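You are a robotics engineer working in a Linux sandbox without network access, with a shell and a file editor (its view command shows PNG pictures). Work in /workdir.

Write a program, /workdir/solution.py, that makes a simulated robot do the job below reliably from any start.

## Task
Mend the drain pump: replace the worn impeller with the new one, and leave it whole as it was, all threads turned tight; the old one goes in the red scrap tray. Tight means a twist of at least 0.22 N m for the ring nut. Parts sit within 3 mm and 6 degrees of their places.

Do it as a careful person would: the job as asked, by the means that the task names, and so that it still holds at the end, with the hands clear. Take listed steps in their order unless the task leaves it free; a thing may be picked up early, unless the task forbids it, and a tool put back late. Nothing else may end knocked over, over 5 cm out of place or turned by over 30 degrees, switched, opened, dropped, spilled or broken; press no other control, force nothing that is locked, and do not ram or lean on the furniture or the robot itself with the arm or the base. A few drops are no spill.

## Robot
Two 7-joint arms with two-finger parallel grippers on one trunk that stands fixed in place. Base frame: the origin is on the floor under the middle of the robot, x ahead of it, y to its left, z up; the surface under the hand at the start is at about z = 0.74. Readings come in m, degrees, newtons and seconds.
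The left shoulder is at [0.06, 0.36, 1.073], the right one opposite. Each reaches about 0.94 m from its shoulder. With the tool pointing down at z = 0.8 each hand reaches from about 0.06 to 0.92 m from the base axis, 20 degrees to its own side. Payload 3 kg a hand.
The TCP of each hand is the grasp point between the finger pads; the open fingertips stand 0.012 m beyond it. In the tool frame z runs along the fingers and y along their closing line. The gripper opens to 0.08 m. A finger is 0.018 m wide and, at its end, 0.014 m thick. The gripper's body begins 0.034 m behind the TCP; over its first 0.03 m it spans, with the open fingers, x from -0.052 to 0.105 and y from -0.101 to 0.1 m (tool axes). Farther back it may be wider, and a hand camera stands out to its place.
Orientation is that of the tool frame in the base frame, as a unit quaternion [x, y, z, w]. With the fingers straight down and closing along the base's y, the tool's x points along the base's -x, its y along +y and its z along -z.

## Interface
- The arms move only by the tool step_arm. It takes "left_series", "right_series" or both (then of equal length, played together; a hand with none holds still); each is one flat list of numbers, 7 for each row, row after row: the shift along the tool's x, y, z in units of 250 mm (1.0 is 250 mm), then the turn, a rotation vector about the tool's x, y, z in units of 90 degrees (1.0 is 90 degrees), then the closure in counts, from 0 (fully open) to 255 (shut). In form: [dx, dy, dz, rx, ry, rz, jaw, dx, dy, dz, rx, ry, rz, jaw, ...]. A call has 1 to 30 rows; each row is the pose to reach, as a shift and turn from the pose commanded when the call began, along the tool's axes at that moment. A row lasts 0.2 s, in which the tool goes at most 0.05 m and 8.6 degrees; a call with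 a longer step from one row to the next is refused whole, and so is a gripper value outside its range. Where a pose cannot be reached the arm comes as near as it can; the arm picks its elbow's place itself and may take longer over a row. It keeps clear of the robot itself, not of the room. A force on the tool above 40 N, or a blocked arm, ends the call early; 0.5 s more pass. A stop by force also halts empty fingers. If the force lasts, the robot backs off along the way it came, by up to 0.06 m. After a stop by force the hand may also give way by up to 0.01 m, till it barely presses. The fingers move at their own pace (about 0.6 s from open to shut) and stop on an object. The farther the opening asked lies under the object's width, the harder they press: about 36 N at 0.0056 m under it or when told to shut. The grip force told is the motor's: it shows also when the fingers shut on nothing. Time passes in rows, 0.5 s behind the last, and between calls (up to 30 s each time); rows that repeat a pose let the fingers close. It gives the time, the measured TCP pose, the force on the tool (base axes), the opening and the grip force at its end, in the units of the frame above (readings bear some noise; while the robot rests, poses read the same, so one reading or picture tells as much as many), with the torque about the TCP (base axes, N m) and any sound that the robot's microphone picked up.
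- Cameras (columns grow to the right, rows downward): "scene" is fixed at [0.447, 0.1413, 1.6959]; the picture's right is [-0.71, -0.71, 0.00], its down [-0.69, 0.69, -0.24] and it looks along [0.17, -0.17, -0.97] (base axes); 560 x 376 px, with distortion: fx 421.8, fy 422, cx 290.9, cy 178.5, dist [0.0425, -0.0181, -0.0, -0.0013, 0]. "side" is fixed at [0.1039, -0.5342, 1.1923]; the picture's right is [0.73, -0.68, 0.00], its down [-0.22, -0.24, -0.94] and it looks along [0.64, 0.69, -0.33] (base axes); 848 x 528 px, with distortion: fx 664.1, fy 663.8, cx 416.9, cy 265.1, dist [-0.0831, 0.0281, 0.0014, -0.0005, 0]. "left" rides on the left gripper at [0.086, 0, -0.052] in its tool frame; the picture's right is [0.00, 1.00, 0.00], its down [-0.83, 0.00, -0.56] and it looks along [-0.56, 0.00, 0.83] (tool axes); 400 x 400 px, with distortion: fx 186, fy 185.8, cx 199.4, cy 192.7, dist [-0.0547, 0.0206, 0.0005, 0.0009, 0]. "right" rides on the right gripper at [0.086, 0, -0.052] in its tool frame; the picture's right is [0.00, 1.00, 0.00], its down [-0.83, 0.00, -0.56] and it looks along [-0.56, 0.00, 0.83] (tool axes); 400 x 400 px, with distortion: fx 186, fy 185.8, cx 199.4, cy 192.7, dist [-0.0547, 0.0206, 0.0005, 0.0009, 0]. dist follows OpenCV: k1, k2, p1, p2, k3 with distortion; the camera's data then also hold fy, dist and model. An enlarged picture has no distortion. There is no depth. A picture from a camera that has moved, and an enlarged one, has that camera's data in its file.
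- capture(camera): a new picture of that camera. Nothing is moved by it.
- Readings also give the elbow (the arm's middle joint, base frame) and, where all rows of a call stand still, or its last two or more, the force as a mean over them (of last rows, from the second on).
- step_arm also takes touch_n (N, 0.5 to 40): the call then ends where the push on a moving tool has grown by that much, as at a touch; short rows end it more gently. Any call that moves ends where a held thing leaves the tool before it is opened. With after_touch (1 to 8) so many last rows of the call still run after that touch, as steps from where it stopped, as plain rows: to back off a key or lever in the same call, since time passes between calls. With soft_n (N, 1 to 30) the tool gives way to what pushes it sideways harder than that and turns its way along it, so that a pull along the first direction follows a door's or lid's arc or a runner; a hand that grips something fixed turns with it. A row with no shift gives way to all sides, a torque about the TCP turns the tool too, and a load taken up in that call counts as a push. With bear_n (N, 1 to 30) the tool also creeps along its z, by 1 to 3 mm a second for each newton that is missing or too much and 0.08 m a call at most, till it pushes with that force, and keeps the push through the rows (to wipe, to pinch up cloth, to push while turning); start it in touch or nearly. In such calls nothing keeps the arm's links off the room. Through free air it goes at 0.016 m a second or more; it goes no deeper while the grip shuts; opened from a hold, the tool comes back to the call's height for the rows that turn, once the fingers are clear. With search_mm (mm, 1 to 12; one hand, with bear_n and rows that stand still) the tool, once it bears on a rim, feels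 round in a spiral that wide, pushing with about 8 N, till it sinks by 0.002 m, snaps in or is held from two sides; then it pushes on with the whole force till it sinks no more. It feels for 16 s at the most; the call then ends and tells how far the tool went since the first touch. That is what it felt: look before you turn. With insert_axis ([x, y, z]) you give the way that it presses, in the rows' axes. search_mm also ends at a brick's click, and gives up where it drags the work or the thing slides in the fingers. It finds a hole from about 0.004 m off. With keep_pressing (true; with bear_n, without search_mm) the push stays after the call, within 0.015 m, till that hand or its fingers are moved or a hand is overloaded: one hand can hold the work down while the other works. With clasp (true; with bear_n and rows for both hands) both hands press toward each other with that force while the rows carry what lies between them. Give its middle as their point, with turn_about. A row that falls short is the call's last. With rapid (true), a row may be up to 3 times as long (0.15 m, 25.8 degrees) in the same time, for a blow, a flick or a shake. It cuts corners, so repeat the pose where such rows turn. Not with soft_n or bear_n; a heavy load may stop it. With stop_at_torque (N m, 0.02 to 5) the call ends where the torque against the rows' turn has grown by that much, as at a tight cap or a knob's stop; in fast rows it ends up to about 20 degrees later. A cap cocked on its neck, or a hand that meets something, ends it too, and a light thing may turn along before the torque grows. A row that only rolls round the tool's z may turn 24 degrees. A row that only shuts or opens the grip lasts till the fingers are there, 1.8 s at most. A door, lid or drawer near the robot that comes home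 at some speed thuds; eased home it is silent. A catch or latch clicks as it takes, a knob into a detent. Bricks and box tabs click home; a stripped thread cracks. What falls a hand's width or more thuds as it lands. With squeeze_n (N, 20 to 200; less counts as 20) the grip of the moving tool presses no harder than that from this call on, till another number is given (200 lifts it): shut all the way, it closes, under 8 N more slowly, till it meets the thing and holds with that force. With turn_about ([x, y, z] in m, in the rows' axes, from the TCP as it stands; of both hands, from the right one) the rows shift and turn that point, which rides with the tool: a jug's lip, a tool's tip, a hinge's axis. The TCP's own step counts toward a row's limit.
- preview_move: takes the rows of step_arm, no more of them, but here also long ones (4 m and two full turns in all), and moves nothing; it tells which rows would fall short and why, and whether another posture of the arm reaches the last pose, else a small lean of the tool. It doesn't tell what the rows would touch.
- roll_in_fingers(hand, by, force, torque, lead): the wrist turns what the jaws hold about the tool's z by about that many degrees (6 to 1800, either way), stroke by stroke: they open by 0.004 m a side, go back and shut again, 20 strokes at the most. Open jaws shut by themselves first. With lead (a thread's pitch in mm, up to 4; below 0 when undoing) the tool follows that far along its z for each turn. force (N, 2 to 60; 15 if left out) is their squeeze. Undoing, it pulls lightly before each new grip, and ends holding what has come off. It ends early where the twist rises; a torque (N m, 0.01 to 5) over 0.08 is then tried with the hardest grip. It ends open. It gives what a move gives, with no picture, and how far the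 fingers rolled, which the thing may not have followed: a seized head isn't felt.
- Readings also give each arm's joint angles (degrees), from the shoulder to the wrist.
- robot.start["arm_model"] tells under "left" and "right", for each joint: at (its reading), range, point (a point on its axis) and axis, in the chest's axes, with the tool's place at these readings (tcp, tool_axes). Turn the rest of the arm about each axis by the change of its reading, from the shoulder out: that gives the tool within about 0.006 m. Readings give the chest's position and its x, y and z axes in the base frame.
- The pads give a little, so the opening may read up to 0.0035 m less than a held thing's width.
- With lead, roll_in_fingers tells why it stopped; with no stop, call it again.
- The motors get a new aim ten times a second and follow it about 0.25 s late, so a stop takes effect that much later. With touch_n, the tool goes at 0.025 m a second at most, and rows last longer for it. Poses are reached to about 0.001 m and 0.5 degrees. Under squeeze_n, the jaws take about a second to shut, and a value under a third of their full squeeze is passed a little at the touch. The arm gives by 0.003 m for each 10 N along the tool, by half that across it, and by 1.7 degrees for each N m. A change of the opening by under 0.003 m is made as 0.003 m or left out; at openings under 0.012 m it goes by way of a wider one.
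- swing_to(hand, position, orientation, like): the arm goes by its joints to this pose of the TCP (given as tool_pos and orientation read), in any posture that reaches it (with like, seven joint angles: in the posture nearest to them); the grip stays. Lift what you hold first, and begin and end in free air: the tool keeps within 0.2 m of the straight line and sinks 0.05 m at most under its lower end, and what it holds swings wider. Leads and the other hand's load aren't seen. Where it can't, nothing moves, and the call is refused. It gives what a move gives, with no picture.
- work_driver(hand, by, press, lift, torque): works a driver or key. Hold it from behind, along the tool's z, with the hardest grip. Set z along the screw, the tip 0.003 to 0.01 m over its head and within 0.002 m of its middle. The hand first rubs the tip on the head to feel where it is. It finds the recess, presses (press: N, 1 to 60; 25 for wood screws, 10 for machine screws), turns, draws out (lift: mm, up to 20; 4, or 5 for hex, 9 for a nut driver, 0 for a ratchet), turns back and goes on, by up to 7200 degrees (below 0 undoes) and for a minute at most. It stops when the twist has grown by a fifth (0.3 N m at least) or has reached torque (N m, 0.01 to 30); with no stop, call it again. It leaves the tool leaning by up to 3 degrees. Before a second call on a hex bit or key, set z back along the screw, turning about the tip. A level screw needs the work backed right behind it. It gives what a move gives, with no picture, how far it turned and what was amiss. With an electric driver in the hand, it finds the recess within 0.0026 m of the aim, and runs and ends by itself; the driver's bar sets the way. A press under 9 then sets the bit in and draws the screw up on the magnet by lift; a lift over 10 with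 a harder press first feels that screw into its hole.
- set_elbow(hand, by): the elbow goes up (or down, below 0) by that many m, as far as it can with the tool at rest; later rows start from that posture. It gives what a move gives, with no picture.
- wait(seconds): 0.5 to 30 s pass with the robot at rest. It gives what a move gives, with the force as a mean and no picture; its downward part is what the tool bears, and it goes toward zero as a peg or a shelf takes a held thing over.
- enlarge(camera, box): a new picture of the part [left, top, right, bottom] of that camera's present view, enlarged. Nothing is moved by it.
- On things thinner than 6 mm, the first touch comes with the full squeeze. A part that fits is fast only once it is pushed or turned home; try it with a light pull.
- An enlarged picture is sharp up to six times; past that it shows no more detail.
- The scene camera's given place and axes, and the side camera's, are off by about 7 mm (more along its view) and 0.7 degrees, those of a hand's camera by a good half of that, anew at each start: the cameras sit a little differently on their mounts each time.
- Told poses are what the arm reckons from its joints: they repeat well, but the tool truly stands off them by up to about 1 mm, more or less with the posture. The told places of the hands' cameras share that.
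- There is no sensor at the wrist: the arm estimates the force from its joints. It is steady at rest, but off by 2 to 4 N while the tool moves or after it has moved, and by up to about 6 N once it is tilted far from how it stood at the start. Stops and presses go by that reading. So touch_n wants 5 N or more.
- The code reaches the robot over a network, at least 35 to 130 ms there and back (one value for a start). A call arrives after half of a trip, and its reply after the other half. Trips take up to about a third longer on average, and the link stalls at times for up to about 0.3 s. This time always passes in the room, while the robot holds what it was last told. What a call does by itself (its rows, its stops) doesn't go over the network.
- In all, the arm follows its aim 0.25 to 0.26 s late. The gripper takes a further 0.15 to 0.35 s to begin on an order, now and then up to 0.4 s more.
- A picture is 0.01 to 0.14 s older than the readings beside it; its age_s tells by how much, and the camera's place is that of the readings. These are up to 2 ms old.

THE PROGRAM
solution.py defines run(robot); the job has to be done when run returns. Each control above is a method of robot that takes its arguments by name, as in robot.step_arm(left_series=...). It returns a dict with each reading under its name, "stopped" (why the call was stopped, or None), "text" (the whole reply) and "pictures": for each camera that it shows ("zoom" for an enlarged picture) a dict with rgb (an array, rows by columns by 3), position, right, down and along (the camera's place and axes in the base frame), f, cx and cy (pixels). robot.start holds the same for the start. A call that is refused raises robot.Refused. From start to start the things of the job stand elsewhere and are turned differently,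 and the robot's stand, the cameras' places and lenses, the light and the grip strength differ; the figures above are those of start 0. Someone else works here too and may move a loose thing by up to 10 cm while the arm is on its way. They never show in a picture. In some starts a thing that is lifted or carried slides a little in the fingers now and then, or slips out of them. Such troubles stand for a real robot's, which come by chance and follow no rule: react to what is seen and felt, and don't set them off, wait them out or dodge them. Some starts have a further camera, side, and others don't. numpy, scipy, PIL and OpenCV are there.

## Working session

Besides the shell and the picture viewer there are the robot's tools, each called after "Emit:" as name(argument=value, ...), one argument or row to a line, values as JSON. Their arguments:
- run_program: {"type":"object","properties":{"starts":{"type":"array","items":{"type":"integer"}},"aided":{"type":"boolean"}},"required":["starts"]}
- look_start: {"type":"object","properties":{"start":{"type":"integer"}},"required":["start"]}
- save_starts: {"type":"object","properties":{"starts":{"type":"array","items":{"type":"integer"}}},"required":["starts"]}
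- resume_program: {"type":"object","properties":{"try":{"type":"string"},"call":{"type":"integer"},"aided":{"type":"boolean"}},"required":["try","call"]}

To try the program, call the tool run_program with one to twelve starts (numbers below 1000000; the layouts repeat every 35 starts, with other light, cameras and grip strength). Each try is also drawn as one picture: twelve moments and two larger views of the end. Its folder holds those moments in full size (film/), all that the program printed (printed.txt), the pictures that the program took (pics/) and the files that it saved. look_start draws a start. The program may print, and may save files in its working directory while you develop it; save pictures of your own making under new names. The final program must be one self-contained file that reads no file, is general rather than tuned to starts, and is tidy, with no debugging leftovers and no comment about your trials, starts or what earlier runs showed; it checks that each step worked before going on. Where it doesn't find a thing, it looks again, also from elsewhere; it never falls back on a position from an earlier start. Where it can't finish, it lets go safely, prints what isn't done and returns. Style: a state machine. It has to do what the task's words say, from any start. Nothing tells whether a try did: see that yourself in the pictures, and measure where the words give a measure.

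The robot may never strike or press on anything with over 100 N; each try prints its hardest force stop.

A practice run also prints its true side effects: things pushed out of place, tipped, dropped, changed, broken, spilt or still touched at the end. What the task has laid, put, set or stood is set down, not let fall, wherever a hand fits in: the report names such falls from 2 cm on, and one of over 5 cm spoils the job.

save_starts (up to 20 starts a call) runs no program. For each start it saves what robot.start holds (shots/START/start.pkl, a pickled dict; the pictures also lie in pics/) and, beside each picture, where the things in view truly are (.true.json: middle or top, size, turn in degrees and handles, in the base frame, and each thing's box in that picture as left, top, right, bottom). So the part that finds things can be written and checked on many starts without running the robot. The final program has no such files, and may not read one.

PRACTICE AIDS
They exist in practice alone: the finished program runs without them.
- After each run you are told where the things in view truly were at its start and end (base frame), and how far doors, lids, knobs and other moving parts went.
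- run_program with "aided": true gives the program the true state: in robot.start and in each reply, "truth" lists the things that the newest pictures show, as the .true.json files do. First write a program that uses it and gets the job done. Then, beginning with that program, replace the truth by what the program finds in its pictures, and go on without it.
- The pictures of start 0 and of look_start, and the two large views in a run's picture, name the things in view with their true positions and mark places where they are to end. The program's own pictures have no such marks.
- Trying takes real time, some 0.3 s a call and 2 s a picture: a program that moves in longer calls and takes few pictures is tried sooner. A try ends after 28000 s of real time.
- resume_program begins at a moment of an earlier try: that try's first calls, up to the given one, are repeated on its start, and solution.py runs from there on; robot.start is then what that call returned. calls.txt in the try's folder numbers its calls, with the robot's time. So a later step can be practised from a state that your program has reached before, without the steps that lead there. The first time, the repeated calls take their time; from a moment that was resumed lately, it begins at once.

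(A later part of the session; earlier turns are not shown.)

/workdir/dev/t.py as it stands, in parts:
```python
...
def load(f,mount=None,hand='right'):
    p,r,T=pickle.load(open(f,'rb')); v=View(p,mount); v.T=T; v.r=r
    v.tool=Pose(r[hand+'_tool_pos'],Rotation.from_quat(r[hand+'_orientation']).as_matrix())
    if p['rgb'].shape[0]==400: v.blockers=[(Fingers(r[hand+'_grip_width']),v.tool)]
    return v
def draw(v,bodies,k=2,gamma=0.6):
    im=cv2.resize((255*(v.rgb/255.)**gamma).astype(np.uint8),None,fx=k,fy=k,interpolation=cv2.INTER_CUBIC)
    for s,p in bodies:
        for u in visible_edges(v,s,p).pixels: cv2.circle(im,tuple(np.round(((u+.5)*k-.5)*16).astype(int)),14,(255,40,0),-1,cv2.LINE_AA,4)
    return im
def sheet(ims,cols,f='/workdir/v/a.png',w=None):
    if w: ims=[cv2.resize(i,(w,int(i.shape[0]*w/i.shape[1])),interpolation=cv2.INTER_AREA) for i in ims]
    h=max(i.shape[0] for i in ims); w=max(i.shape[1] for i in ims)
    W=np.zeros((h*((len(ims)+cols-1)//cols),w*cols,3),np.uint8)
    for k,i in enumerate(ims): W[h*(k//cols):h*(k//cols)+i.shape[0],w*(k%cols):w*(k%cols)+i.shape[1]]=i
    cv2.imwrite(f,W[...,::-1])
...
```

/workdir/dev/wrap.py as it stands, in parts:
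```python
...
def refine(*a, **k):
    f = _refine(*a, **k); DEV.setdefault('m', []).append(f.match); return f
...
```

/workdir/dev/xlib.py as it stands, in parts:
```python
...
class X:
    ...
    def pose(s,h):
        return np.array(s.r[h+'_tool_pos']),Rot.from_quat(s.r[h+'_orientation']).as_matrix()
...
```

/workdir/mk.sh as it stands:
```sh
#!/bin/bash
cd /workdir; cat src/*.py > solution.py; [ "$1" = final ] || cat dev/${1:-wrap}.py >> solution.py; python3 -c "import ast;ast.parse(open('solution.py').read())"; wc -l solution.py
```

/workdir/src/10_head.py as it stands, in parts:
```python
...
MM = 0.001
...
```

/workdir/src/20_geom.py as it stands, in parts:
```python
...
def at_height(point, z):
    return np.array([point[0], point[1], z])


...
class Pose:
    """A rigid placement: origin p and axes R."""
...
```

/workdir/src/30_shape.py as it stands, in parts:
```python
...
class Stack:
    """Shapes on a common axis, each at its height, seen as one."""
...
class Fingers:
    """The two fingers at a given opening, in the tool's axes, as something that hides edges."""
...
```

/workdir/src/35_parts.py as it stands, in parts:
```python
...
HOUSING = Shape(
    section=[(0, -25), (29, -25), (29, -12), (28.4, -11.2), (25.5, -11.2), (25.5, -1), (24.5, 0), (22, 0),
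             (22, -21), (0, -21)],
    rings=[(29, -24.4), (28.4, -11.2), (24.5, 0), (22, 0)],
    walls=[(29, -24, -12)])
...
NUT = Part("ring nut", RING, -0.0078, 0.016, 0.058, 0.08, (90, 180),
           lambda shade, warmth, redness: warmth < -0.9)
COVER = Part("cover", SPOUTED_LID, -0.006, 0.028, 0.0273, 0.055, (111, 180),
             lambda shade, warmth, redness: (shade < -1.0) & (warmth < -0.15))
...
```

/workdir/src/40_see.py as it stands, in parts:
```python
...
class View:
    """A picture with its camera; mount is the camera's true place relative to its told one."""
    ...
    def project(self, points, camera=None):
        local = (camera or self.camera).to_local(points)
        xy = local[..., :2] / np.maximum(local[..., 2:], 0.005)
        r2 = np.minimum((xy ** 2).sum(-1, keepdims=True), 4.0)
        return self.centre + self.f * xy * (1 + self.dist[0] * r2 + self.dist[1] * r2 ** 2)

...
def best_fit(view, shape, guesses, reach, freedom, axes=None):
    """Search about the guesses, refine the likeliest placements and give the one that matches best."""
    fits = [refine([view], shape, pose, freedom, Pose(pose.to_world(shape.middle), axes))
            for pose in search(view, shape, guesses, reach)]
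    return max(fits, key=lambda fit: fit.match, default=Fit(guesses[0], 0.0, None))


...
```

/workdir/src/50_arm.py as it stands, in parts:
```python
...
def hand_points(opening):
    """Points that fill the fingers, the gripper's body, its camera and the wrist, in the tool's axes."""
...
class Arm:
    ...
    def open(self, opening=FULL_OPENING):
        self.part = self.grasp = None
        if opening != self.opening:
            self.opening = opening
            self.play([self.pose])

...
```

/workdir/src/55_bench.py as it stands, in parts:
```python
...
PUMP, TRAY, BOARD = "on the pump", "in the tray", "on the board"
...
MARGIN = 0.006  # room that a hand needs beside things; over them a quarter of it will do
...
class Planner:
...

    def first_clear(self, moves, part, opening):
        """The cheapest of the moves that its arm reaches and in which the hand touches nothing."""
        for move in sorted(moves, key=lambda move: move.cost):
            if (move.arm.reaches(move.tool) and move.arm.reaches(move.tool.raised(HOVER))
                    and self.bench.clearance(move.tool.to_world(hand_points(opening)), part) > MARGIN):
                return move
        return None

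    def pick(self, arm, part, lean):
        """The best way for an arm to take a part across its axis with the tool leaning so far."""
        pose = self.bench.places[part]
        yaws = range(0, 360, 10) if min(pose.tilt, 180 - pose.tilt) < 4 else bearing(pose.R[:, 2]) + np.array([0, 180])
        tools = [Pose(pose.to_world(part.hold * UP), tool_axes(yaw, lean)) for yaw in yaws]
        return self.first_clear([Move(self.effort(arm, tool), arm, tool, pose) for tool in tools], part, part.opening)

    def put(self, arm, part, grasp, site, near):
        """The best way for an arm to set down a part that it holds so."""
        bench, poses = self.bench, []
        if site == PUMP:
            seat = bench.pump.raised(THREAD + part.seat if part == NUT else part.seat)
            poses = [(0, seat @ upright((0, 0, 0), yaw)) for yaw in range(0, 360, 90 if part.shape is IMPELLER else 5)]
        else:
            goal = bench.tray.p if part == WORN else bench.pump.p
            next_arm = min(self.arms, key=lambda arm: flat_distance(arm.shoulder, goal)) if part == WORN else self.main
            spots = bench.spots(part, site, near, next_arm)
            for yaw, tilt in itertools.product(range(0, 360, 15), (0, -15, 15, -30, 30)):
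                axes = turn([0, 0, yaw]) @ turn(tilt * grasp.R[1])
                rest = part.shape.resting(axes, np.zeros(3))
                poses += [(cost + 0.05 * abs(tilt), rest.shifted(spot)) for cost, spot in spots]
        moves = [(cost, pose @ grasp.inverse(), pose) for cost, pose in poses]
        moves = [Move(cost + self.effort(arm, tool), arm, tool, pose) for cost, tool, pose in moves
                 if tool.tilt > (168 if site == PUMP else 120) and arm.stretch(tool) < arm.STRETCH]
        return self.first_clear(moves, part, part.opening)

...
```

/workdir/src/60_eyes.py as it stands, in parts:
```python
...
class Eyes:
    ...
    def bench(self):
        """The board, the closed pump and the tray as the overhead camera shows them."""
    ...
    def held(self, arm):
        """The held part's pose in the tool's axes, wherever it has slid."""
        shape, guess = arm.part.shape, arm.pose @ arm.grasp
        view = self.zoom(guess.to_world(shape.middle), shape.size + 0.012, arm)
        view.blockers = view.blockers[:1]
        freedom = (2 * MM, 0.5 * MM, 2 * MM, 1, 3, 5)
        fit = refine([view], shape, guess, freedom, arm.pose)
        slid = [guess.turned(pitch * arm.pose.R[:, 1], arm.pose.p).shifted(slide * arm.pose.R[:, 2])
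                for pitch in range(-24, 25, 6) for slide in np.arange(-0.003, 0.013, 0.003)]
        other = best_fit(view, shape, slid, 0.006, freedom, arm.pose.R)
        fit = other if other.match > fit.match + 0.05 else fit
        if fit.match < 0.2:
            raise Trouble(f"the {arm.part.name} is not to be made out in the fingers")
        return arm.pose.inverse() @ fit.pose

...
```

```bash
cd /workdir; head -62 runs/012_start0/printed.txt | cut -c1-190
```

```text
 20  27.0 calib right [655.2  -0.4 818.9] [ 0.2 -4.8  8.5] [-0.8 -0.2 -0.1] 0.56
 26  36.1 find 1 new impeller err [ 1.  -0.4 -1.2] yaw 32/31 tilt 0.0/0 m 0.58 0.58 0.58
 26  36.1 == survey -> undo_nut
 29  43.2 pump 2 [655.4  -0.2 818.9] ring nut rise -0.0 err [ 0.1 -0.2 -0.5] yaw -0/-90 tilt 0.3/0 m 0.59 0.59 0.59 0.59 0.56 0.19 0.14 0.16 0.16
 32  49.9 feel left 0.5 F [-0.5, 1.8, -0.2]
 35  53.5 grip right ring nut w 58.3 F 35 [655.4   0.1 826.4] twist -85 tilt 0
 55 105.6 pump 3 [655.7  -0.3 818.9] ring nut rise 4.8 err [-0.1 -0.3 -0.6] yaw -0/-129 tilt 0.4/0 m 0.56 0.60 0.60 0.60 0.60 0.60 0.60 0.20 0.17
 58 112.1 feel left 0.3 F [0.3, -0.4, 0.7]
 81 167.7 held 4 ring nut change [ 1.7 -0.3 -0.1] [-0.3 -1.6 -0.2] err [ 0.  -0.  -0.8] yaw 151/173 tilt 1.9/0 m 0.56 0.56 0.57 0.56
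 84 173.6    stop {'touch_n': 6} stopped in row 14 (right hand): the force on the tool changed by as much as was asked; the commanded pose now  []
 84 173.6 feel left 2.8 F [-2.9, 1.7, 1.4]
 88 176.5 loose 5 ring nut err [ 0.6  0.2 -0.7] yaw -0/173 tilt 0.0/0 m 0.65 0.44 0.18
 88 176.5 == undo_nut -> lift_cover
 92 181.1 pump 6 [655.4  -0.7 818.9] cover rise -0.0 err [-0.6  0.6 -1.1] yaw 0/-90 tilt 0.1/0 m 0.65 0.68 0.68 0.68 0.36 0.18 0.14 0.13 0.11
 95 186.3 feel left 0.9 F [-0.7, 1.0, 0.4]
 98 189.4 grip right cover w 27.3 F 36 [655.6  -0.1 840.4] twist 79 tilt 0
102 193.4 held 7 cover change [-1.5  0.  -0.3] [ 0.1 -1.2  0. ] err [-0.5  1.6 -0.7] yaw 15/-75 tilt 1.1/0 m 0.49 0.49 0.48 0.37
105 198.9 feel left 1.9 F [-0.8, -0.1, 3.7]
109 202.2 loose 8 cover err [-0.7  0.2 -1.3] yaw 0/-75 tilt 0.0/0 m 0.61 0.28 0.28
109 202.2 == lift_cover -> scrap_worn
113 207.8 pump 9 [655.6  -0.9 818.9] worn impeller rise 0.7 err [ 0.9  0.2 -0.5] yaw -0/-90 tilt 0.3/0 m 0.54 0.53 0.53 0.53 0.32 0.30 0.22 0.22 0.23
116 212.7 feel left 0.6 F [-1.3, 1.6, -0.1]
119 215.6 grip right worn impeller w 12.7 F 36 [656.4  -1.1 833.1] twist 79 tilt 0
123 219.8 held 10 worn impeller change [-1.3 -0.5 -0.3] [-0.7 -1.   0.5] err [-0.3 -0.1 -0.2] yaw -59/-150 tilt 16.0/15 m 0.52 0.52 0.51 0.46
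127 228.1 feel left 1.9 F [-2.5, 1.7, 2.0]
131 231.1 loose 11 worn impeller err [ 0.5 -0.  -0.9] yaw 31/-149 tilt 0.0/0 m 0.50 0.50 0.50
131 231.1 == scrap_worn -> fit_new
134 235.4 loose 12 new impeller err [ 0.3 -0.1 -0.5] yaw 31/31 tilt 0.0/0 m 0.55 0.55 0.55
137 240.4 feel left 0.4 F [-0.5, 2.1, -0.1]
140 243.3 grip right new impeller w 13.0 F 36 [ 610.6 -109.2  788.5] twist 6 tilt 0
143 246.3 held 13 new impeller change [-0.1 -1.8 -0.8] [ 1.7 -0.9 -1.6] err [-0.8  0.5 -0.3] yaw 2/1 tilt 1.9/2 m 0.60 0.59 0.59 0.59
144 246.3 pump 14 [655.2  -0.6 818.9]  m 0.54
Trying to fit the new impeller: as it is held, the new impeller cannot be set on the pump.
148 251.1 held 15 new impeller change [ 0.1 -0.2 -0.1] [0.7 0.3 0.9] err [-0.3  0.  -0.2] yaw 14/14 tilt 0.8/1 m 0.54 0.54 0.53 0.50
151 257.0    stop {'touch_n': 6} stopped in row 14 (right hand): the force on the tool changed by as much as was asked; the commanded pose now  []
151 257.0 feel left 2.5 F [-0.6, 1.6, 0.1]
154 259.3 loose 16 new impeller err [-0.6 -0.  -0.5] yaw 14/15 tilt 0.0/0 m 0.58 0.58 0.58
162 274.8 loose 17 new impeller err [-0.4 -0.1 -0.6] yaw 15/15 tilt 0.0/0 m 0.53 0.53 0.53
165 280.7 feel left 1.6 F [0.3, 1.0, -1.1]
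167 282.9 grip right new impeller w 13.0 F 36 [566.5  -1.3 787.7] twist 15 tilt 0
171 286.5 held 18 new impeller change [-0.6 -1.7 -0.6] [ 1.6 -1.1 -0.3] err [ 0.6 -0.5 -0.4] yaw 0/0 tilt 2.3/2 m 0.50 0.50 0.51 0.44
172 286.5 pump 19 [655.4  -1.  818.9]  m 0.51
Trying to fit the new impeller: as it is held, the new impeller cannot be set on the pump.
176 291.3 held 20 new impeller change [ 0.6 -0.1  0.4] [0.  0.3 0.6] err [-0.1 -0.6 -0.2] yaw -0/0 tilt 0.3/1 m 0.51 0.51 0.51 0.51
179 297.3    stop {'touch_n': 6} stopped in row 14 (right hand): the force on the tool changed by as much as was asked; the commanded pose now  []
179 297.3 feel left 2.0 F [-0.3, 0.7, -1.3]
183 300.2 loose 21 new impeller err [-0.  -0.3 -0.4] yaw 0/1 tilt 0.0/0 m 0.52 0.52 0.51
191 314.9 loose 22 new impeller err [-0.2 -0.2 -0.3] yaw 90/1 tilt 0.0/0 m 0.52 0.52 0.52
194 320.2 feel left 0.8 F [0.5, 2.2, -0.4]
197 323.1 grip right new impeller w 12.4 F 36 [565.9  -0.3 787.3] twist 14 tilt 0
201 326.7 held 23 new impeller change [-0.1 -0.8 -0. ] [ 0.4 -1.2  0. ] err [-0.2 -0.6 -0.1] yaw 90/0 tilt 1.4/0 m 0.52 0.52 0.52 0.43
202 326.7 pump 24 [655.5  -0.9 818.9]  m 0.54
Trying to fit the new impeller: as it is held, the new impeller cannot be set on the pump.
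206 331.5 held 25 new impeller change [0.1 0.2 0.4] [-0.5  0.1 -0.5] err [-0.3 -0.7 -0.4] yaw 90/0 tilt 0.6/1 m 0.53 0.53 0.52 0.42
209 337.4    stop {'touch_n': 6} stopped in row 14 (right hand): the force on the tool changed by as much as was asked; the commanded pose now  []
209 337.4 feel left 2.5 F [-1.5, 1.0, -0.7]
213 340.4 loose 26 new impeller err [-0.1 -0.8 -0.4] yaw -1/-1 tilt 0.0/0 m 0.52 0.52 0.52
221 354.4 loose 27 new impeller err [ 0.1 -1.1 -0.5] yaw 89/-1 tilt 0.0/0 m 0.53 0.53 0.53
224 359.7 feel left 0.8 F [-0.4, 1.9, 0.5]
227 362.6 grip right new impeller w 13.0 F 37 [567.3  -1.3 787.8] twist 15 tilt 0
231 366.2 held 28 new impeller change [-0.5 -1.1 -0.6] [ 0.7 -0.5  0.2] err [-0.4 -0.1 -0.9] yaw 90/0 tilt 1.0/1 m 0.50 0.50 0.51 0.51
232 366.2 pump 29 [655.5  -1.4 818.9]  m 0.54
```

```bash
cd /workdir; python3 - <<'E'
s=open('src/55_bench.py').read()
s=s.replace('''    def first_clear(self, moves, part, opening):''','''    def first_clear(self, moves, part, margin):''')
s=s.replace('''hand_points(opening)), part) > MARGIN):''','''hand_points(part.opening)), part) > margin):''')
s=s.replace('''for tool in tools], part, part.opening)''','''for tool in tools], part, MARGIN if self.bench.sites[part] != PUMP else 0.8 * MARGIN)''')
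s=s.replace('''        return self.first_clear(moves, part, part.opening)''','''        return self.first_clear(moves, part, 0.7 * MARGIN)''')
open('src/55_bench.py','w').write(s)
s=open('src/60_eyes.py').read()
s=s.replace('''        freedom = (2 * MM, 0.5 * MM, 2 * MM, 1, 3, 5)
        fit = refine([view], shape, guess, freedom, arm.pose)
''','''        freedom = (2 * MM, 0.5 * MM, 2 * MM, 1, 3, 5)
        fit = refine([view], shape, guess, (0.5 * MM, 0.5 * MM, 0.3 * MM, 1, 0.25, 5), arm.pose)
''')
open('src/60_eyes.py','w').write(s)
E
./mk.sh
```

```text
1323 solution.py
```

Emit:
run_program(
  starts=[0,1,6,26],
  aided=true,
)

```text
start 0: the program ran to its end; ended at 318 s after 217 calls; force stops 0; side effects: none; picture: runs/013_start0/film.png
truly, at the start (base frame, m): new impeller middle [0.61, -0.109, 0.77], turned 31.0 degrees; pump cover middle [0.655, 0.0, 0.834], turned -90.0 degrees; ring nut middle [0.655, 0.0, 0.819], turned -90.0 degrees; worn impeller middle [0.655, 0.0, 0.816], turned -90.0 degrees; pump scrap top [0.675, 0.215, 0.758], turned -90.0 degrees; red scrap tray middle [0.675, 0.215, 0.769], turned -90.0 degrees; drain pump body middle [0.655, 0.007, 0.787], turned -90.0 degrees; drain pump board middle [0.655, 0.0, 0.751], turned -90.0 degrees; orange tape gun middle [0.916, -0.44, 0.782], turned 8.0 degrees; drain pump leaflet middle [0.943, -0.017, 0.873], turned -91.0 degrees; orange gun brake knob middle [0.89, -0.534, 0.823], turned to 0.0 degrees (shut 0.0, open 180.0); orange gun tape guide middle [0.957, -0.433, 0.786], turned to -0.2 degrees (shut 0.0, open 38.0)
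truly, at the end (base frame, m): new impeller middle [0.655, -0.001, 0.816], turned -1.0 degrees; pump cover middle [0.562, 0.122, 0.774], turned -80.0 degrees; ring nut middle [0.701, -0.141, 0.762], turned 168.0 degrees; worn impeller middle [0.675, 0.217, 0.774], turned -90.0 degrees; pump scrap top [0.675, 0.215, 0.758], turned -90.0 degrees
truly, parts that move: orange gun brake knob turns from 0 (shut) to 180 (open) degrees: 0 at the start, 0 to 0 on the way, 0 at the end; orange gun tape guide turns from 0 (shut) to 38 (open) degrees: -0.2 at the start, -0.2 to -0.2 on the way, -0.2 at the end; orange gun roller turns from 0 (shut) to 360 (open) degrees: -0 at the start, -0 to -0 on the way, -0 at the end; orange gun hub turns from 0 (shut) to 360 (open) degrees: -0 at the start, -0 to -0 on the way, -0 at the end
.5 -14.3] yaw -70/-80 tilt 111.0/0 m 0.32 0.24 0.18 0.16 0.13 0.15 0.09 0.12 0.13
113 200.0 == lift_cover -> scrap_worn
117 211.1 pump 8 [655.4  -0.6 819.7] worn impeller rise 1.4 err [-0.1 -0.4  1.1] yaw -0/-90 tilt 0.4/0 m 0.55 0.49 0.49 0.49 0.50 0.21 0.18 0.18 0.17
120 216.2 feel left 0.5 F [-0.6, 1.7, -1.9]
123 219.1 grip right worn impeller w 12.7 F 36 [655.2  -0.7 834.7] twist 9 tilt 0
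127 223.0 held 9 worn impeller change [-0.6 -0.4  0.4] [-0.5 -0.2 -3.5] err [-0.3 -0.5  0.3] yaw 2/-86 tilt 15.2/15 m 0.51 0.52 0.52 0.44
131 231.3 feel left 2.1 F [-1.1, -1.0, 2.9]
135 234.2 loose 10 worn impeller err [ 0.6  0.5 -0.1] yaw 89/-90 tilt 0.0/0 m 0.54 0.53 0.54
135 234.2 == scrap_worn -> fit_new
138 238.7 loose 11 new impeller None m 0.10 0.10 0.11
144 243.9 find 12 new impeller err [ 1.6 -0.4 -0.4] yaw 30/30 tilt 0.0/0 m 0.56 0.56 0.57
147 249.1 loose 13 new impeller err [ 0.4 -0.3  0.2] yaw 29/30 tilt 0.0/0 m 0.54 0.54 0.54
150 254.1 feel left 0.7 F [-1.1, 0.7, -2.1]
153 257.0 grip right new impeller w 12.7 F 36 [ 584.1 -185.5  788.6] twist 12 tilt 0
157 261.3 held 14 new impeller change [-0.7 -0.4 -0.2] [-0.4 -0.2 -1.3] err [ 0.5 -0.6  0.1] yaw 1/1 tilt 0.5/1 m 0.59 0.60 0.59 0.55
158 261.3 pump 15 [655.4  -0.7 819.7]  m 0.57
162 271.2 feel left 1.4 F [2.9, 3.4, 0.8]
167 275.9 pump 16 [655.4  -0.6 819.7] new impeller rise 2.4 err [-0.9  0.2  2.1] yaw -0/-1 tilt 0.8/0 m 0.58 0.51 0.52 0.52 0.35 0.25 0.28 0.28 0.28
Trying to fit the new impeller: the new impeller is not seen to sit in its place.
179 282.7 find 17 new impeller err [180.   51.7 -64.1] yaw -69/-1 tilt 113.0/0 m 0.31 0.26 0.15 0.08 0.07 0.04 0.33 0.17 0.16
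Trying to fit the new impeller: no hand can take the new impeller where it lies.
191 291.8 find 18 new impeller err [180.   45.6 -64.1] yaw -69/-1 tilt 113.0/0 m 0.30 0.30 0.15 0.08 0.04 0.06 0.33 0.18 0.16
Trying to fit the new impeller: no hand can take the new impeller where it lies.
202 300.1 find 19 new impeller err [172.7  45.9 -64.1] yaw -69/-1 tilt 113.0/0 m 0.32 0.16 0.17 0.07 0.04 0.07 0.33 0.18 0.16
Trying to fit the new impeller: no hand can take the new impeller where it lies.
214 308.7 find 20 new impeller err [180.   50.3 -64.1] yaw -69/-1 tilt 113.0/0 m 0.29 0.17 0.15 0.07 0.05 0.07 0.33 0.18 0.16
Trying to fit the new impeller: no hand can take the new impeller where it lies.
Not done: fit the new impeller; put the cover back; put the ring nut back; turn the ring nut tight; check the finished work.
.
.
.
.
.
.
.
.
.
.
.
.

start 1: the program ran to its end; ended at 372 s after 237 calls; force stops 0; side effects: none; picture: runs/013_start1/film.png
truly, at the start (base frame, m): new impeller middle [0.831, 0.034, 0.77], turned 9.0 degrees; pump cover middle [0.755, 0.0, 0.834], turned -90.0 degrees; ring nut middle [0.755, 0.0, 0.819], turned -90.0 degrees; worn impeller middle [0.755, 0.0, 0.816], turned -90.0 degrees; pump scrap top [0.775, 0.215, 0.758], turned -90.0 degrees; red scrap tray middle [0.775, 0.215, 0.769], turned -90.0 degrees; drain pump body middle [0.755, 0.007, 0.787], turned -90.0 degrees
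truly, at the end (base frame, m): new impeller middle [0.831, 0.034, 0.77], turned 9.0 degrees; pump cover middle [0.662, -0.099, 0.774], turned -106.0 degrees; ring nut middle [0.753, -0.138, 0.762], turned 154.0 degrees; worn impeller middle [0.773, 0.215, 0.774], turned 14.0 degrees; pump scrap top [0.775, 0.215, 0.758], turned -90.0 degrees
truly, parts that move: first clear tape length turns from 0 (shut) to 140 (open) degrees: 0 at the start, 0 to 0 on the way, 0 at the end; orange gun tape guide turns from 0 (shut) to 38 (open) degrees: -0.2 at the start, -0.2 to -0.2 on the way, -0.2 at the end; clear tape end turns from 0 (shut) to 140 (open) degrees: 0 at the start, 0 to 0 on the way, 0 at the end; second clear tape length turns from 0 (shut) to 140 (open) degrees: 0 at the start, 0 to 0 on the way, 0 at the end
loose 9 cover err [ 0.8 -0.  -0.7] yaw 0/-106 tilt 0.0/0 m 0.64 0.29 0.30
129 239.9 == lift_cover -> scrap_worn
133 244.6 pump 10 [756.   -0.3 819.5] worn impeller rise 1.4 err [ 0.3 -0.8  0.9] yaw 0/-90 tilt 0.4/0 m 0.52 0.48 0.48 0.48 0.34 0.24 0.26 0.26 0.26
136 250.4 feel left 0.9 F [0.8, -1.1, 0.5]
139 253.4 grip right worn impeller w 12.9 F 42 [756.   -0.5 835.5] twist 93 tilt 12
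143 258.6 held 11 worn impeller change [-0.3  0.4  0.5] [-0.1 -0.3  1.7] err [ 0.7 -0.6  0.3] yaw 92/-4 tilt 29.5/30 m 0.58 0.61 0.61 0.60
Trying to put the worn impeller in the tray: the tray is not to be seen.
148 263.4 held 12 worn impeller change [-0.2 -0.2  0.1] [ 0.1 -0.1 -0.1] err [ 0.5 -0.1 -0.2] yaw 90/1 tilt 0.2/1 m 0.58 0.59 0.59 0.59
151 269.3 feel left 2.3 F [1.9, -1.3, 5.2]
155 272.8 loose 13 worn impeller err [ 0.7 -0.1 -0.5] yaw 1/1 tilt 0.0/0 m 0.57 0.57 0.57
174 302.5 calib left [755.6   0.4 821.3] [0.6 1.8 3.3] [ 0.1  0.2 -0.2] 0.54
178 311.2 loose 14 worn impeller err [ 1.4 -0.1 -0.6] yaw 1/1 tilt 0.0/0 m 0.63 0.63 0.63
181 316.9 feel left 0.4 F [-0.2, 0.7, 0.3]
184 319.9 grip left worn impeller w 12.9 F 42 [664.6 200.6 786.4] twist -15 tilt 0
188 323.3 held 15 worn impeller change [-0.7 -0.4 -0. ] [ 0.2 -0.1 -0.5] err [ 1.3 -0.8 -0.8] yaw 16/15 tilt 0.6/1 m 0.58 0.59 0.59 0.55
192 331.8 feel left 1.3 F [-0.8, 0.3, 3.5]
196 334.9 loose 16 worn impeller err [ 1.7 -0.2 -0.4] yaw 15/14 tilt 0.0/0 m 0.60 0.60 0.60
196 334.9 == scrap_worn -> fit_new
Trying to fit the new impeller: no hand can take the new impeller where it lies.
205 342.0 find 17 new impeller err [ 0.5 -0.2 -0.5] yaw 10/9 tilt 0.0/0 m 0.16 0.15 0.12 0.24 0.21 0.18 0.58 0.58 0.58
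Trying to fit the new impeller: no hand can take the new impeller where it lies.
215 349.1 find 18 new impeller err [ 0.5 -0.1 -0.5] yaw 10/9 tilt 0.0/0 m 0.23 0.26 0.23 0.24 0.23 0.22 0.59 0.59 0.59
Trying to fit the new impeller: no hand can take the new impeller where it lies.
225 357.1 find 19 new impeller err [ 0.5 -0.1 -0.5] yaw 10/9 tilt 0.0/0 m 0.23 0.25 0.19 0.23 0.24 0.19 0.59 0.59 0.59
Trying to fit the new impeller: no hand can take the new impeller where it lies.
234 365.1 find 20 new impeller err [ 0.5 -0.2 -0.5] yaw 10/9 tilt 0.0/0 m 0.16 0.14 0.13 0.24 0.24 0.17 0.59 0.59 0.59
Trying to fit the new impeller: no hand can take the new impeller where it lies.
Not done: fit the new impeller; put the cover back; put the ring nut back; turn the ring nut tight; check the finished work.
.
.
.
.
.
.
.
.
.
.
.
.

start 6: the program ran to its end; ended at 551 s after 331 calls; force stops 0; side effects: none; picture: runs/013_start6/film.png
truly, at the start (base frame, m): new impeller middle [0.604, -0.283, 0.77], turned 69.0 degrees; pump cover middle [0.655, -0.1, 0.834], turned -90.0 degrees; ring nut middle [0.655, -0.1, 0.819], turned -90.0 degrees; worn impeller middle [0.655, -0.1, 0.816], turned -90.0 degrees; pump scrap top [0.675, 0.115, 0.758], turned -90.0 degrees; red scrap tray middle [0.675, 0.115, 0.769], turned -90.0 degrees; drain pump body middle [0.655, -0.093, 0.787], turned -90.0 degrees; drain pump board middle [0.655, -0.1, 0.751], turned -90.0 degrees; orange gun brake knob middle [0.873, -0.58, 0.823], turned to 0.0 degrees (shut 0.0, open 180.0); drain pump leaflet middle [0.909, -0.019, 0.873], turned -92.0 degrees; orange tape gun middle [0.924, -0.496, 0.782], turned -8.0 degrees; empty tape core middle [0.873, -0.579, 0.783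], turned 142.0 degrees
truly, at the end (base frame, m): new impeller middle [0.655, -0.1, 0.816], turned 89.0 degrees; pump cover middle [0.655, -0.1, 0.834], turned -92.0 degrees; ring nut middle [0.655, -0.1, 0.819], turned -39.0 degrees; worn impeller middle [0.676, 0.115, 0.774], turned -74.0 degrees; pump scrap top [0.675, 0.115, 0.758], turned -90.0 degrees
truly, parts that move: orange gun brake knob turns from 0 (shut) to 180 (open) degrees: 0 at the start, 0 to 0 on the way, 0 at the end; orange gun tape guide turns from 0 (shut) to 38 (open) degrees: -0.2 at the start, -0.2 to -0.2 on the way, -0.2 at the end; orange gun hub turns from 0 (shut) to 360 (open) degrees: -0 at the start, -0 to -0 on the way, -0 at the end; orange gun roller turns from 0 (shut) to 360 (open) degrees: -0 at the start, -0 to -0 on the way, -0 at the end; first clear tape length turns from 0 (shut) to 140 (open) degrees: -0 at the start, -0 to -0 on the way, -0 at the end
5  769.8] twist 69 tilt 0
210 365.8 held 22 ring nut change [-0.   0.2 -0.2] [-0.1 -0.3  0.1] err [-0.3 -0.1 -0.5] yaw 10/-28 tilt 0.7/0 m 0.71 0.71 0.70 0.71
211 365.8 pump 23 [ 653.8 -100.2  820.5]  m 0.56
215 375.6 feel left 0.4 F [0.3, 0.2, 0.1]
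220 380.7 pump 24 [ 653.8 -100.3  820.5] ring nut rise 6.0 err [-0.3 -0.1 -0.8] yaw 10/-28 tilt 0.2/0 m 0.71 0.73 0.73 0.73 0.73 0.73 0.73 0.73 0.58
220 380.7 == fit_nut -> tighten
223 384.4 pump 25 [ 654.3 -100.1  820.5] ring nut rise 6.1 err [-0.3 -0.1 -0.8] yaw 10/-28 tilt 0.1/0 m 0.65 0.63 0.63 0.63 0.63 0.63 0.64 0.63 0.27
226 391.2 feel left 0.3 F [-1.7, 0.8, 0.7]
249 448.5 pump 26 [655.  -99.6 820.5] ring nut rise 1.1 err [-0.5  0.6 -0.8] yaw -0/11 tilt 0.3/0 m 0.64 0.63 0.62 0.63 0.62 0.28 0.12 0.19 0.19
252 455.4 feel left 0.9 F [-1.7, 2.5, 0.5]
266 493.4    stop {'stop_at_torque': 0.3} stopped in row 10 (right hand): the torque grew by the amount asked; the commanded pose is now the measured on []
271 499.4 twist felt 0.56
274 501.5 pump 27 [ 654.5 -100.1  820.5] ring nut rise -1.6 err [-1.   0.1 -0.5] yaw -0/-39 tilt 0.1/0 m 0.65 0.63 0.64 0.63 0.31 0.11 0.19 0.18 0.18
274 501.5 == tighten -> inspect
284 506.4 find 28 worn impeller err [36.1 15.9 -3.4] yaw -69/-74 tilt 113.0/0 m 0.32 0.32 0.29 0.16 0.16 0.16 0.32 0.27 0.30
284 506.4 == inspect -> scrap_worn
Trying to put the worn impeller in the tray: no hand can take the worn impeller where it lies.
295 515.4 find 29 worn impeller err [36.  25.4 -3.5] yaw -69/-74 tilt 113.0/0 m 0.16 0.16 0.19 0.32 0.32 0.27 0.32 0.26 0.29
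Trying to put the worn impeller in the tray: no hand can take the worn impeller where it lies.
306 524.4 find 30 worn impeller err [36.1 15.1 -3.4] yaw -68/-74 tilt 113.0/0 m 0.33 0.32 0.32 0.17 0.17 0.20 0.32 0.31 0.29
Trying to put the worn impeller in the tray: no hand can take the worn impeller where it lies.
317 533.2 find 31 worn impeller err [ 36.  -26.3  -3.4] yaw -68/-74 tilt 113.0/0 m 0.32 0.31 0.26 0.17 0.17 0.15 0.32 0.33 0.30
Trying to put the worn impeller in the tray: no hand can take the worn impeller where it lies.
328 542.1 find 32 worn impeller err [ 36.  -30.9  -3.4] yaw -69/-74 tilt 113.0/0 m 0.31 0.31 0.26 0.17 0.17 0.17 0.34 0.30 0.20
Trying to put the worn impeller in the tray: no hand can take the worn impeller where it lies.
Not done: put the worn impeller in the tray; fit the new impeller; put the cover back; put the ring nut back; turn the ring nut tight; check the finished work.
.
.
.
.
.
.
.
.
.
.
.
.

start 26: the program ran to its end; ended at 600 s after 377 calls; force stops 0; side effects: none; picture: runs/013_start26/film.png
truly, at the start (base frame, m): new impeller middle [0.849, -0.226, 0.77], turned 158.0 degrees; pump cover middle [0.805, -0.05, 0.834], turned -90.0 degrees; ring nut middle [0.805, -0.05, 0.819], turned -90.0 degrees; worn impeller middle [0.805, -0.05, 0.816], turned -90.0 degrees; pump scrap top [0.825, 0.165, 0.758], turned -90.0 degrees; red scrap tray middle [0.825, 0.165, 0.769], turned -90.0 degrees; drain pump body middle [0.805, -0.043, 0.787], turned -90.0 degrees; drain pump board middle [0.805, -0.05, 0.751], turned -90.0 degrees
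truly, at the end (base frame, m): new impeller middle [0.805, -0.051, 0.816], turned 179.0 degrees; pump cover middle [0.805, -0.051, 0.834], turned -97.0 degrees; ring nut middle [0.805, -0.05, 0.819], turned -14.0 degrees; worn impeller middle [0.825, 0.164, 0.774], turned 14.0 degrees; pump scrap top [0.825, 0.165, 0.758], turned -90.0 degrees
truly, parts that move: orange gun tape guide turns from 0 (shut) to 38 (open) degrees: -0.2 at the start, -0.2 to -0.2 on the way, -0.2 at the end; first clear tape length turns from 0 (shut) to 140 (open) degrees: -0 at the start, -0 to -0 on the way, -0 at the end; second clear tape length turns from 0 (shut) to 140 (open) degrees: 0 at the start, 0 to 0 on the way, 0 at the end; third clear tape length turns from 0 (shut) to 140 (open) degrees: 0 at the start, 0 to 0 on the way, 0 at the end; orange gun brake knob turns from 0 (shut) to 180 (open) degrees: 0 at the start, 0 to 0 on the way, 0 at the end; orange gun hub turns from 0 (shut) to 360 (open) degrees: -0 at the start, -0 to -0 on the way, -0 at the end; orange gun roller turns from 0 (shut) to 360 (open) degrees: -0 at the start, -0 to -0 on the way, -0 at the end
er err [ 1.1  0.7 -0.3] yaw 0/-90 tilt 0.0/0 m 0.50 0.32 0.29
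237 364.5 feel left 0.8 F [-1.5, -0.7, -0.7]
240 367.4 grip right cover w 27.5 F 35 [717.1 -52.6 781.9] twist 15 tilt 4
244 371.0 held 21 cover change [-0.8 -0.2 -0.6] [-0.2 -0.1  0.3] err [ 2.5  1.4 -0.2] yaw -10/-100 tilt 0.1/0 m 0.50 0.50 0.51 0.45
245 371.0 pump 22 [805.7 -49.8 819.8]  m 0.56
249 381.0    stop {'touch_n': 6} stopped in row 1 (right hand): the force on the tool changed by as much as was asked; the commanded pose now l []
249 381.0 feel left 5.1 F [0.9, -0.8, -0.2]
255 403.9 pump 23 [805.7 -50.5 819.8] cover rise 0.5 err [1.5 0.4 0.4] yaw -9/-97 tilt 0.7/0 m 0.62 0.63 0.63 0.63 0.30 0.22 0.16 0.17 0.15
255 403.9 == fit_cover -> fit_nut
259 408.4 loose 24 ring nut err [ 0.4  0.4 -0.3] yaw -0/-8 tilt 0.0/0 m 0.56 0.43 0.25
262 413.4 feel left 1.1 F [-0.5, -1.7, -0.5]
265 416.9 grip right ring nut w 58.0 F 35 [ 761.2 -192.6  770.2] twist 6 tilt 4
269 421.1 held 25 ring nut change [ 0.1  0.1 -0.5] [-0.3  0.1  0.4] err [0.9 0.  0.4] yaw 4/-4 tilt 0.3/0 m 0.54 0.54 0.54 0.55
270 421.1 pump 26 [805.7 -50.4 819.8]  m 0.51
274 430.9 feel left 1.5 F [-0.4, -1.2, 2.0]
279 435.8 pump 27 [805.4 -50.7 819.8] ring nut rise 7.9 err [0.3 0.4 0.4] yaw 5/-3 tilt 0.3/0 m 0.58 0.31 0.32 0.55 0.55 0.55 0.55 0.55 0.31
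279 435.8 == fit_nut -> tighten
282 437.8 pump 28 [805.4 -50.5 819.8] ring nut rise 7.8 err [0.4 0.6 0.3] yaw 5/-3 tilt 0.6/0 m 0.56 0.33 0.32 0.56 0.56 0.56 0.56 0.56 0.30
285 443.8 feel left 1.7 F [-0.7, -0.5, -0.5]
328 527.2 pump 29 [806.2 -50.2 819.8] ring nut rise 3.1 err [ 0.8 -0.2  0.6] yaw -0/-3 tilt 0.7/0 m 0.61 0.56 0.56 0.56 0.56 0.56 0.27 0.17 0.19
331 533.0 feel left 0.2 F [-0.8, -1.0, -1.6]
340 548.3    stop {'stop_at_torque': 0.3} stopped in row 3 (right hand): the torque grew by the amount asked; the commanded pose is now the measured one []
345 554.2 twist felt 0.06
359 581.9    stop {'stop_at_torque': 0.3} stopped in row 11 (right hand): the torque grew by the amount asked; the commanded pose is now the measured on []
364 587.8 twist felt 0.36
367 590.8 pump 30 [805.8 -50.2 819.8] ring nut rise 0.4 err [ 0.3 -0.1  0.9] yaw -0/-14 tilt 0.6/0 m 0.57 0.55 0.55 0.55 0.30 0.20 0.17 0.20 0.20
367 590.8 == tighten -> inspect
377 596.3 find 31 worn impeller err [-2.8 -5.3 -0.6] yaw 14/14 tilt 0.0/0 m 0.29 0.24 0.21 0.23 0.19 0.18 0.46 0.46 0.46
377 596.3 == inspect -> done
The pump has its new impeller and is closed tight; the worn one is in the tray.
.
.
.
.
.
.
.
.
.
.
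.
.
```

```bash
cd /workdir; sed -n 9,24p runs/013_start0/printed.txt | cut -c1-170; echo; grep -v "feel left\|stop {" runs/013_start6/printed.txt | sed -n 1,42p | cut -c1-150; grep -i "trying\|None" runs/013_start26/printed.txt runs/013_start1/printed.txt | head
```

```text
 81 166.4 held 4 ring nut change [1.8 0.  6.7] [ 0.1 -2.   0.2] err [0.5 0.5 0. ] yaw 150/168 tilt 2.1/0 m 0.19 0.59 0.59 0.59
 84 172.6    stop {'touch_n': 6} stopped in row 14 (right hand): the force on the tool changed by as much as was asked; the commanded pose now  []
 84 172.6 feel left 1.6 F [-0.4, 2.0, -0.4]
 88 175.5 loose 5 ring nut err [ 0.  -0.1  0.4] yaw -0/168 tilt 0.0/0 m 0.64 0.42 0.17
 88 175.5 == undo_nut -> lift_cover
 92 180.0 pump 6 [655.5  -0.2 819.7] cover rise 0.1 err [-0.5  0.4 -0.1] yaw 0/-91 tilt 0.0/0 m 0.60 0.68 0.68 0.68 0.36 0.25 0.17 0.11 0.11
 95 185.1 feel left 0.6 F [-1.1, -0.6, -0.3]
 98 188.2 grip right cover w 27.3 F 36 [655.6   0.4 842.2] twist 79 tilt 0
100 191.5    stop {} stopped in row 7 (right hand): the held thing left the tool; the commanded pose is now the measured one ['heard: thud']
Trying to take off the cover: the cover has left the fingers.
113 200.0 find 7 cover err [263.8  19.5 -14.3] yaw -70/-80 tilt 111.0/0 m 0.32 0.24 0.18 0.16 0.13 0.15 0.09 0.12 0.13
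113 200.0 == lift_cover -> scrap_worn
117 211.1 pump 8 [655.4  -0.6 819.7] worn impeller rise 1.4 err [-0.1 -0.4  1.1] yaw -0/-90 tilt 0.4/0 m 0.55 0.49 0.49 0.49 0.50 0.21 0.18 0.18 0.17
120 216.2 feel left 0.5 F [-0.6, 1.7, -1.9]
123 219.1 grip right worn impeller w 12.7 F 36 [655.2  -0.7 834.7] twist 9 tilt 0
127 223.0 held 9 worn impeller change [-0.6 -0.4  0.4] [-0.5 -0.2 -3.5] err [-0.3 -0.5  0.3] yaw 2/-86 tilt 15.2/15 m 0.51 0.52 0.52 0.44

 21  26.1 calib right [654.6 -99.4 820.5] [-0.1  1.7  2.6] [-0.1 -0.3  0.3] 0.68
 27  35.1 find 1 new impeller err [0.2 0.7 0.3] yaw 69/69 tilt 0.0/0 m 0.54 0.54 0.54
 27  35.1 == survey -> undo_nut
 30  40.8 pump 2 [ 653.1 -100.1  820.5] ring nut rise -1.7 err [-1.   0.3 -0.5] yaw 0/-90 tilt 0.3/0 m 0.54 0.66 0.66 0.66 0.66 0.36 0.13 0.18 0.18
 35  50.4 grip right ring nut w 58.2 F 24 [653.6 -99.4 828.1] twist -85 tilt 0
 55 103.2 pump 3 [653.2 -99.7 820.5] ring nut rise 3.5 err [-0.2  0.6 -0.4] yaw -0/-130 tilt 0.5/0 m 0.66 0.66 0.65 0.65 0.65 0.66 0.65 0.31 0.18
 79 164.8 pump 4 [652.9 -99.7 820.5] ring nut rise 5.9 err [-0.3  0.7 -0.9] yaw -0/-171 tilt 0.4/0 m 0.64 0.28 0.66 0.66 0.66 0.66 0.66 0.66 0.45
100 213.8 held 5 ring nut change [-0.7  0.2  0.9] [-0.2 -0.6  1.1] err [-0.8  0.4 -0.3] yaw 149/-39 tilt 0.8/0 m 0.64 0.68 0.68 0.68
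107 223.0 loose 6 ring nut err [-1.3  0.  -1.1] yaw 0/-39 tilt 0.0/0 m 0.71 0.45 0.20
107 223.0 == undo_nut -> lift_cover
111 227.9 pump 7 [ 653.6 -100.   820.5] cover rise -1.6 err [-0.7  0.7 -1.1] yaw 0/-90 tilt 0.4/0 m 0.66 0.74 0.74 0.74 0.36 0.18 0.17 0.15 0.12
117 236.5 grip right cover w 27.6 F 24 [653.5 -99.3 841.3] twist 76 tilt 0
121 240.7 held 8 cover change [-0.3  0.2 -0.6] [-0.1 -0.4 -0.5] err [-1.3  0.6 -1. ] yaw 16/-75 tilt 0.2/0 m 0.60 0.60 0.60 0.60
128 249.4 loose 9 cover err [-1.3 -0.2 -1. ] yaw 0/-75 tilt 0.0/0 m 0.73 0.34 0.32
128 249.4 == lift_cover -> scrap_worn
132 253.7 pump 10 [ 653.8 -100.   820.5] worn impeller rise -0.9 err [-0.6  0.1 -0.4] yaw -0/-90 tilt 0.3/0 m 0.61 0.61 0.61 0.60 0.35 0.27 0.27 0.26 
138 262.2 grip right worn impeller w 13.0 F 24 [ 653.2 -100.4  833.9] twist 77 tilt 0
142 266.3 held 11 worn impeller change [-0.4 -0.6  0.2] [ 0.9 -0.1  1. ] err [-1.2  0.5 -0.8] yaw 14/-75 tilt 1.0/1 m 0.61 0.61 0.54 0.61
150 277.6 loose 12 worn impeller err [-0.7  0.5 -0.8] yaw 16/-74 tilt 0.0/0 m 0.62 0.62 0.62
150 277.6 == scrap_worn -> fit_new
153 282.8 loose 13 new impeller err [-1.   0.2 -0.2] yaw 68/69 tilt 0.0/0 m 0.62 0.62 0.62
158 290.3 grip right new impeller w 13.2 F 24 [ 603.1 -282.6  788. ] twist 72 tilt 0
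162 294.4 held 14 new impeller change [-0.5  1.1 -0.1] [-1.6 -0.1  0.2] err [-0.9  1.  -1. ] yaw 90/91 tilt 1.7/2 m 0.58 0.58 0.58 0.52
163 294.4 pump 15 [ 653.6 -100.   820.5]  m 0.50
172 309.5 pump 16 [ 653.9 -100.2  820.5] new impeller rise -0.4 err [-0.8 -0.4  0.1] yaw 90/91 tilt 0.4/0 m 0.62 0.59 0.59 0.34 0.27 0.26 0.26 0.25 0.
172 309.5 == fit_new -> fit_cover
176 313.8 loose 17 cover err [-1.  0. -1.] yaw 0/-75 tilt 0.0/0 m 0.72 0.33 0.32
182 322.1 grip right cover w 27.4 F 24 [564.9  24.1 781.6] twist 73 tilt 0
186 326.2 held 18 cover change [ 0.1  0.  -0.3] [ 0.  -0.4 -0.8] err [-1.   0.6 -1.2] yaw -14/-91 tilt 0.3/0 m 0.60 0.62 0.62 0.62
187 326.2 pump 19 [653.8 -99.8 820.5]  m 0.57
196 349.1 pump 20 [653.7 -99.3 820.5] cover rise -1.6 err [-0.3  0.8 -1.1] yaw -14/-91 tilt 0.1/0 m 0.59 0.75 0.75 0.39 0.18 0.18 0.17 0.13 0.12
196 349.1 == fit_cover -> fit_nut
200 353.2 loose 21 ring nut err [-1.4 -0.1 -0.9] yaw 0/-39 tilt 0.0/0 m 0.70 0.47 0.19
206 361.7 grip right ring nut w 58.2 F 24 [ 684.3 -236.5  769.8] twist 69 tilt 0
210 365.8 held 22 ring nut change [-0.   0.2 -0.2] [-0.1 -0.3  0.1] err [-0.3 -0.1 -0.5] yaw 10/-28 tilt 0.7/0 m 0.71 0.71 0.70 0.71
211 365.8 pump 23 [ 653.8 -100.2  820.5]  m 0.56
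220 380.7 pump 24 [ 653.8 -100.3  820.5] ring nut rise 6.0 err [-0.3 -0.1 -0.8] yaw 10/-28 tilt 0.2/0 m 0.71 0.73 0.73 0.73 0.73 0.73 0.73 0.73 0.58
220 380.7 == fit_nut -> tighten
223 384.4 pump 25 [ 654.3 -100.1  820.5] ring nut rise 6.1 err [-0.3 -0.1 -0.8] yaw 10/-28 tilt 0.1/0 m 0.65 0.63 0.63 0.63 0.63 0.63 0.64 0.63 0.27
249 448.5 pump 26 [655.  -99.6 820.5] ring nut rise 1.1 err [-0.5  0.6 -0.8] yaw -0/11 tilt 0.3/0 m 0.64 0.63 0.62 0.63 0.62 0.28 0.12 0.19 0.19
271 499.4 twist felt 0.56
274 501.5 pump 27 [ 654.5 -100.1  820.5] ring nut rise -1.6 err [-1.   0.1 -0.5] yaw -0/-39 tilt 0.1/0 m 0.65 0.63 0.64 0.63 0.31 0.11 0.19 0.18 0.18
runs/013_start26/printed.txt:Trying to put the worn impeller in the tray: as it is held, the worn impeller cannot be set in the tray.
runs/013_start1/printed.txt:Trying to put the worn impeller in the tray: the tray is not to be seen.
runs/013_start1/printed.txt:Trying to fit the new impeller: no hand can take the new impeller where it lies.
runs/013_start1/printed.txt:Trying to fit the new impeller: no hand can take the new impeller where it lies.
runs/013_start1/printed.txt:Trying to fit the new impeller: no hand can take the new impeller where it lies.
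runs/013_start1/printed.txt:Trying to fit the new impeller: no hand can take the new impeller where it lies.
runs/013_start1/printed.txt:Trying to fit the new impeller: no hand can take the new impeller where it lies.
```

```bash
cd /workdir; cat >> dev/t.py <<'E'
def z(f):
    d=pickle.load(open(f,'rb')); v=View(d['pic']); v.camera=Pose(*d['cam']); v.T=d['T']; v.x=d['extra']; v.a=d['arm']; v.f_=f
    if v.a:
        v.tool=Pose(v.a['p'],v.a['R']); v.blockers=[(Fingers(v.a['width']),v.tool)]
    return v
def wire(im,v,P,lo,hi,k,col=(255,255,0)):
    c=np.array(list(itertools.product(*np.array([lo,hi]).T)))*MM+P; px=(v.project(c)+.5)*k-.5
    for bit in(1,2,4):
        for i in range(8):
            if not i&bit: cv2.line(im,tuple(px[i].round().astype(int)),tuple(px[i|bit].round().astype(int)),col,1,cv2.LINE_AA)
E
cat > dev/c4.py <<'E'
exec(open('/workdir/dev/t.py').read())
ims=[]
for f in ['runs/006_start0/b1.pkl','runs/006_start0/b7.pkl','runs/011_start19/sc1.pkl']:
    v=load('/workdir/'+f); P=at_height(v.T['ring nut']['centre'] if 'sc' in f else [.655,0],.82)
    st=Stack([(HOUSING,0)]+([(COVER.shape,COVER.seat),(NUT.shape,NUT.seat)] if 'sc' in f else []))
    ft=best_fit(v,st,[Pose(P)],.03,(.003,.003,0,0,0,0)); P=ft.pose.p; print(f,ft.match,P)
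    k=3 if 'sc' in f else 1.5
    im=draw(v,[(st,ft.pose)],k=k)
    wire(im,v,P,(-40,-60,-66),(40,42,-57),k); wire(im,v,P,(-30,-52,-66),(30,30,-23),k,(0,255,0)); wire(im,v,P,(-11,0,-28),(11,64,-8),k,(255,0,255))
    c=((v.project(P-[0,0,.03])+.5)*k).astype(int); ims.append(cv2.getRectSubPix(im,(700,560),tuple(map(float,c))))
sheet(ims,3)
E
python3 dev/c4.py
```

```text
runs/006_start0/b1.pkl 0.40526867052812954 [ 0.6477 -0.0064  0.82  ]
runs/006_start0/b7.pkl 0.6551692829812976 [ 0.6446 -0.0095  0.82  ]
runs/011_start19/sc1.pkl 0.4834589784089249 [ 0.725  -0.1048  0.82  ]
```

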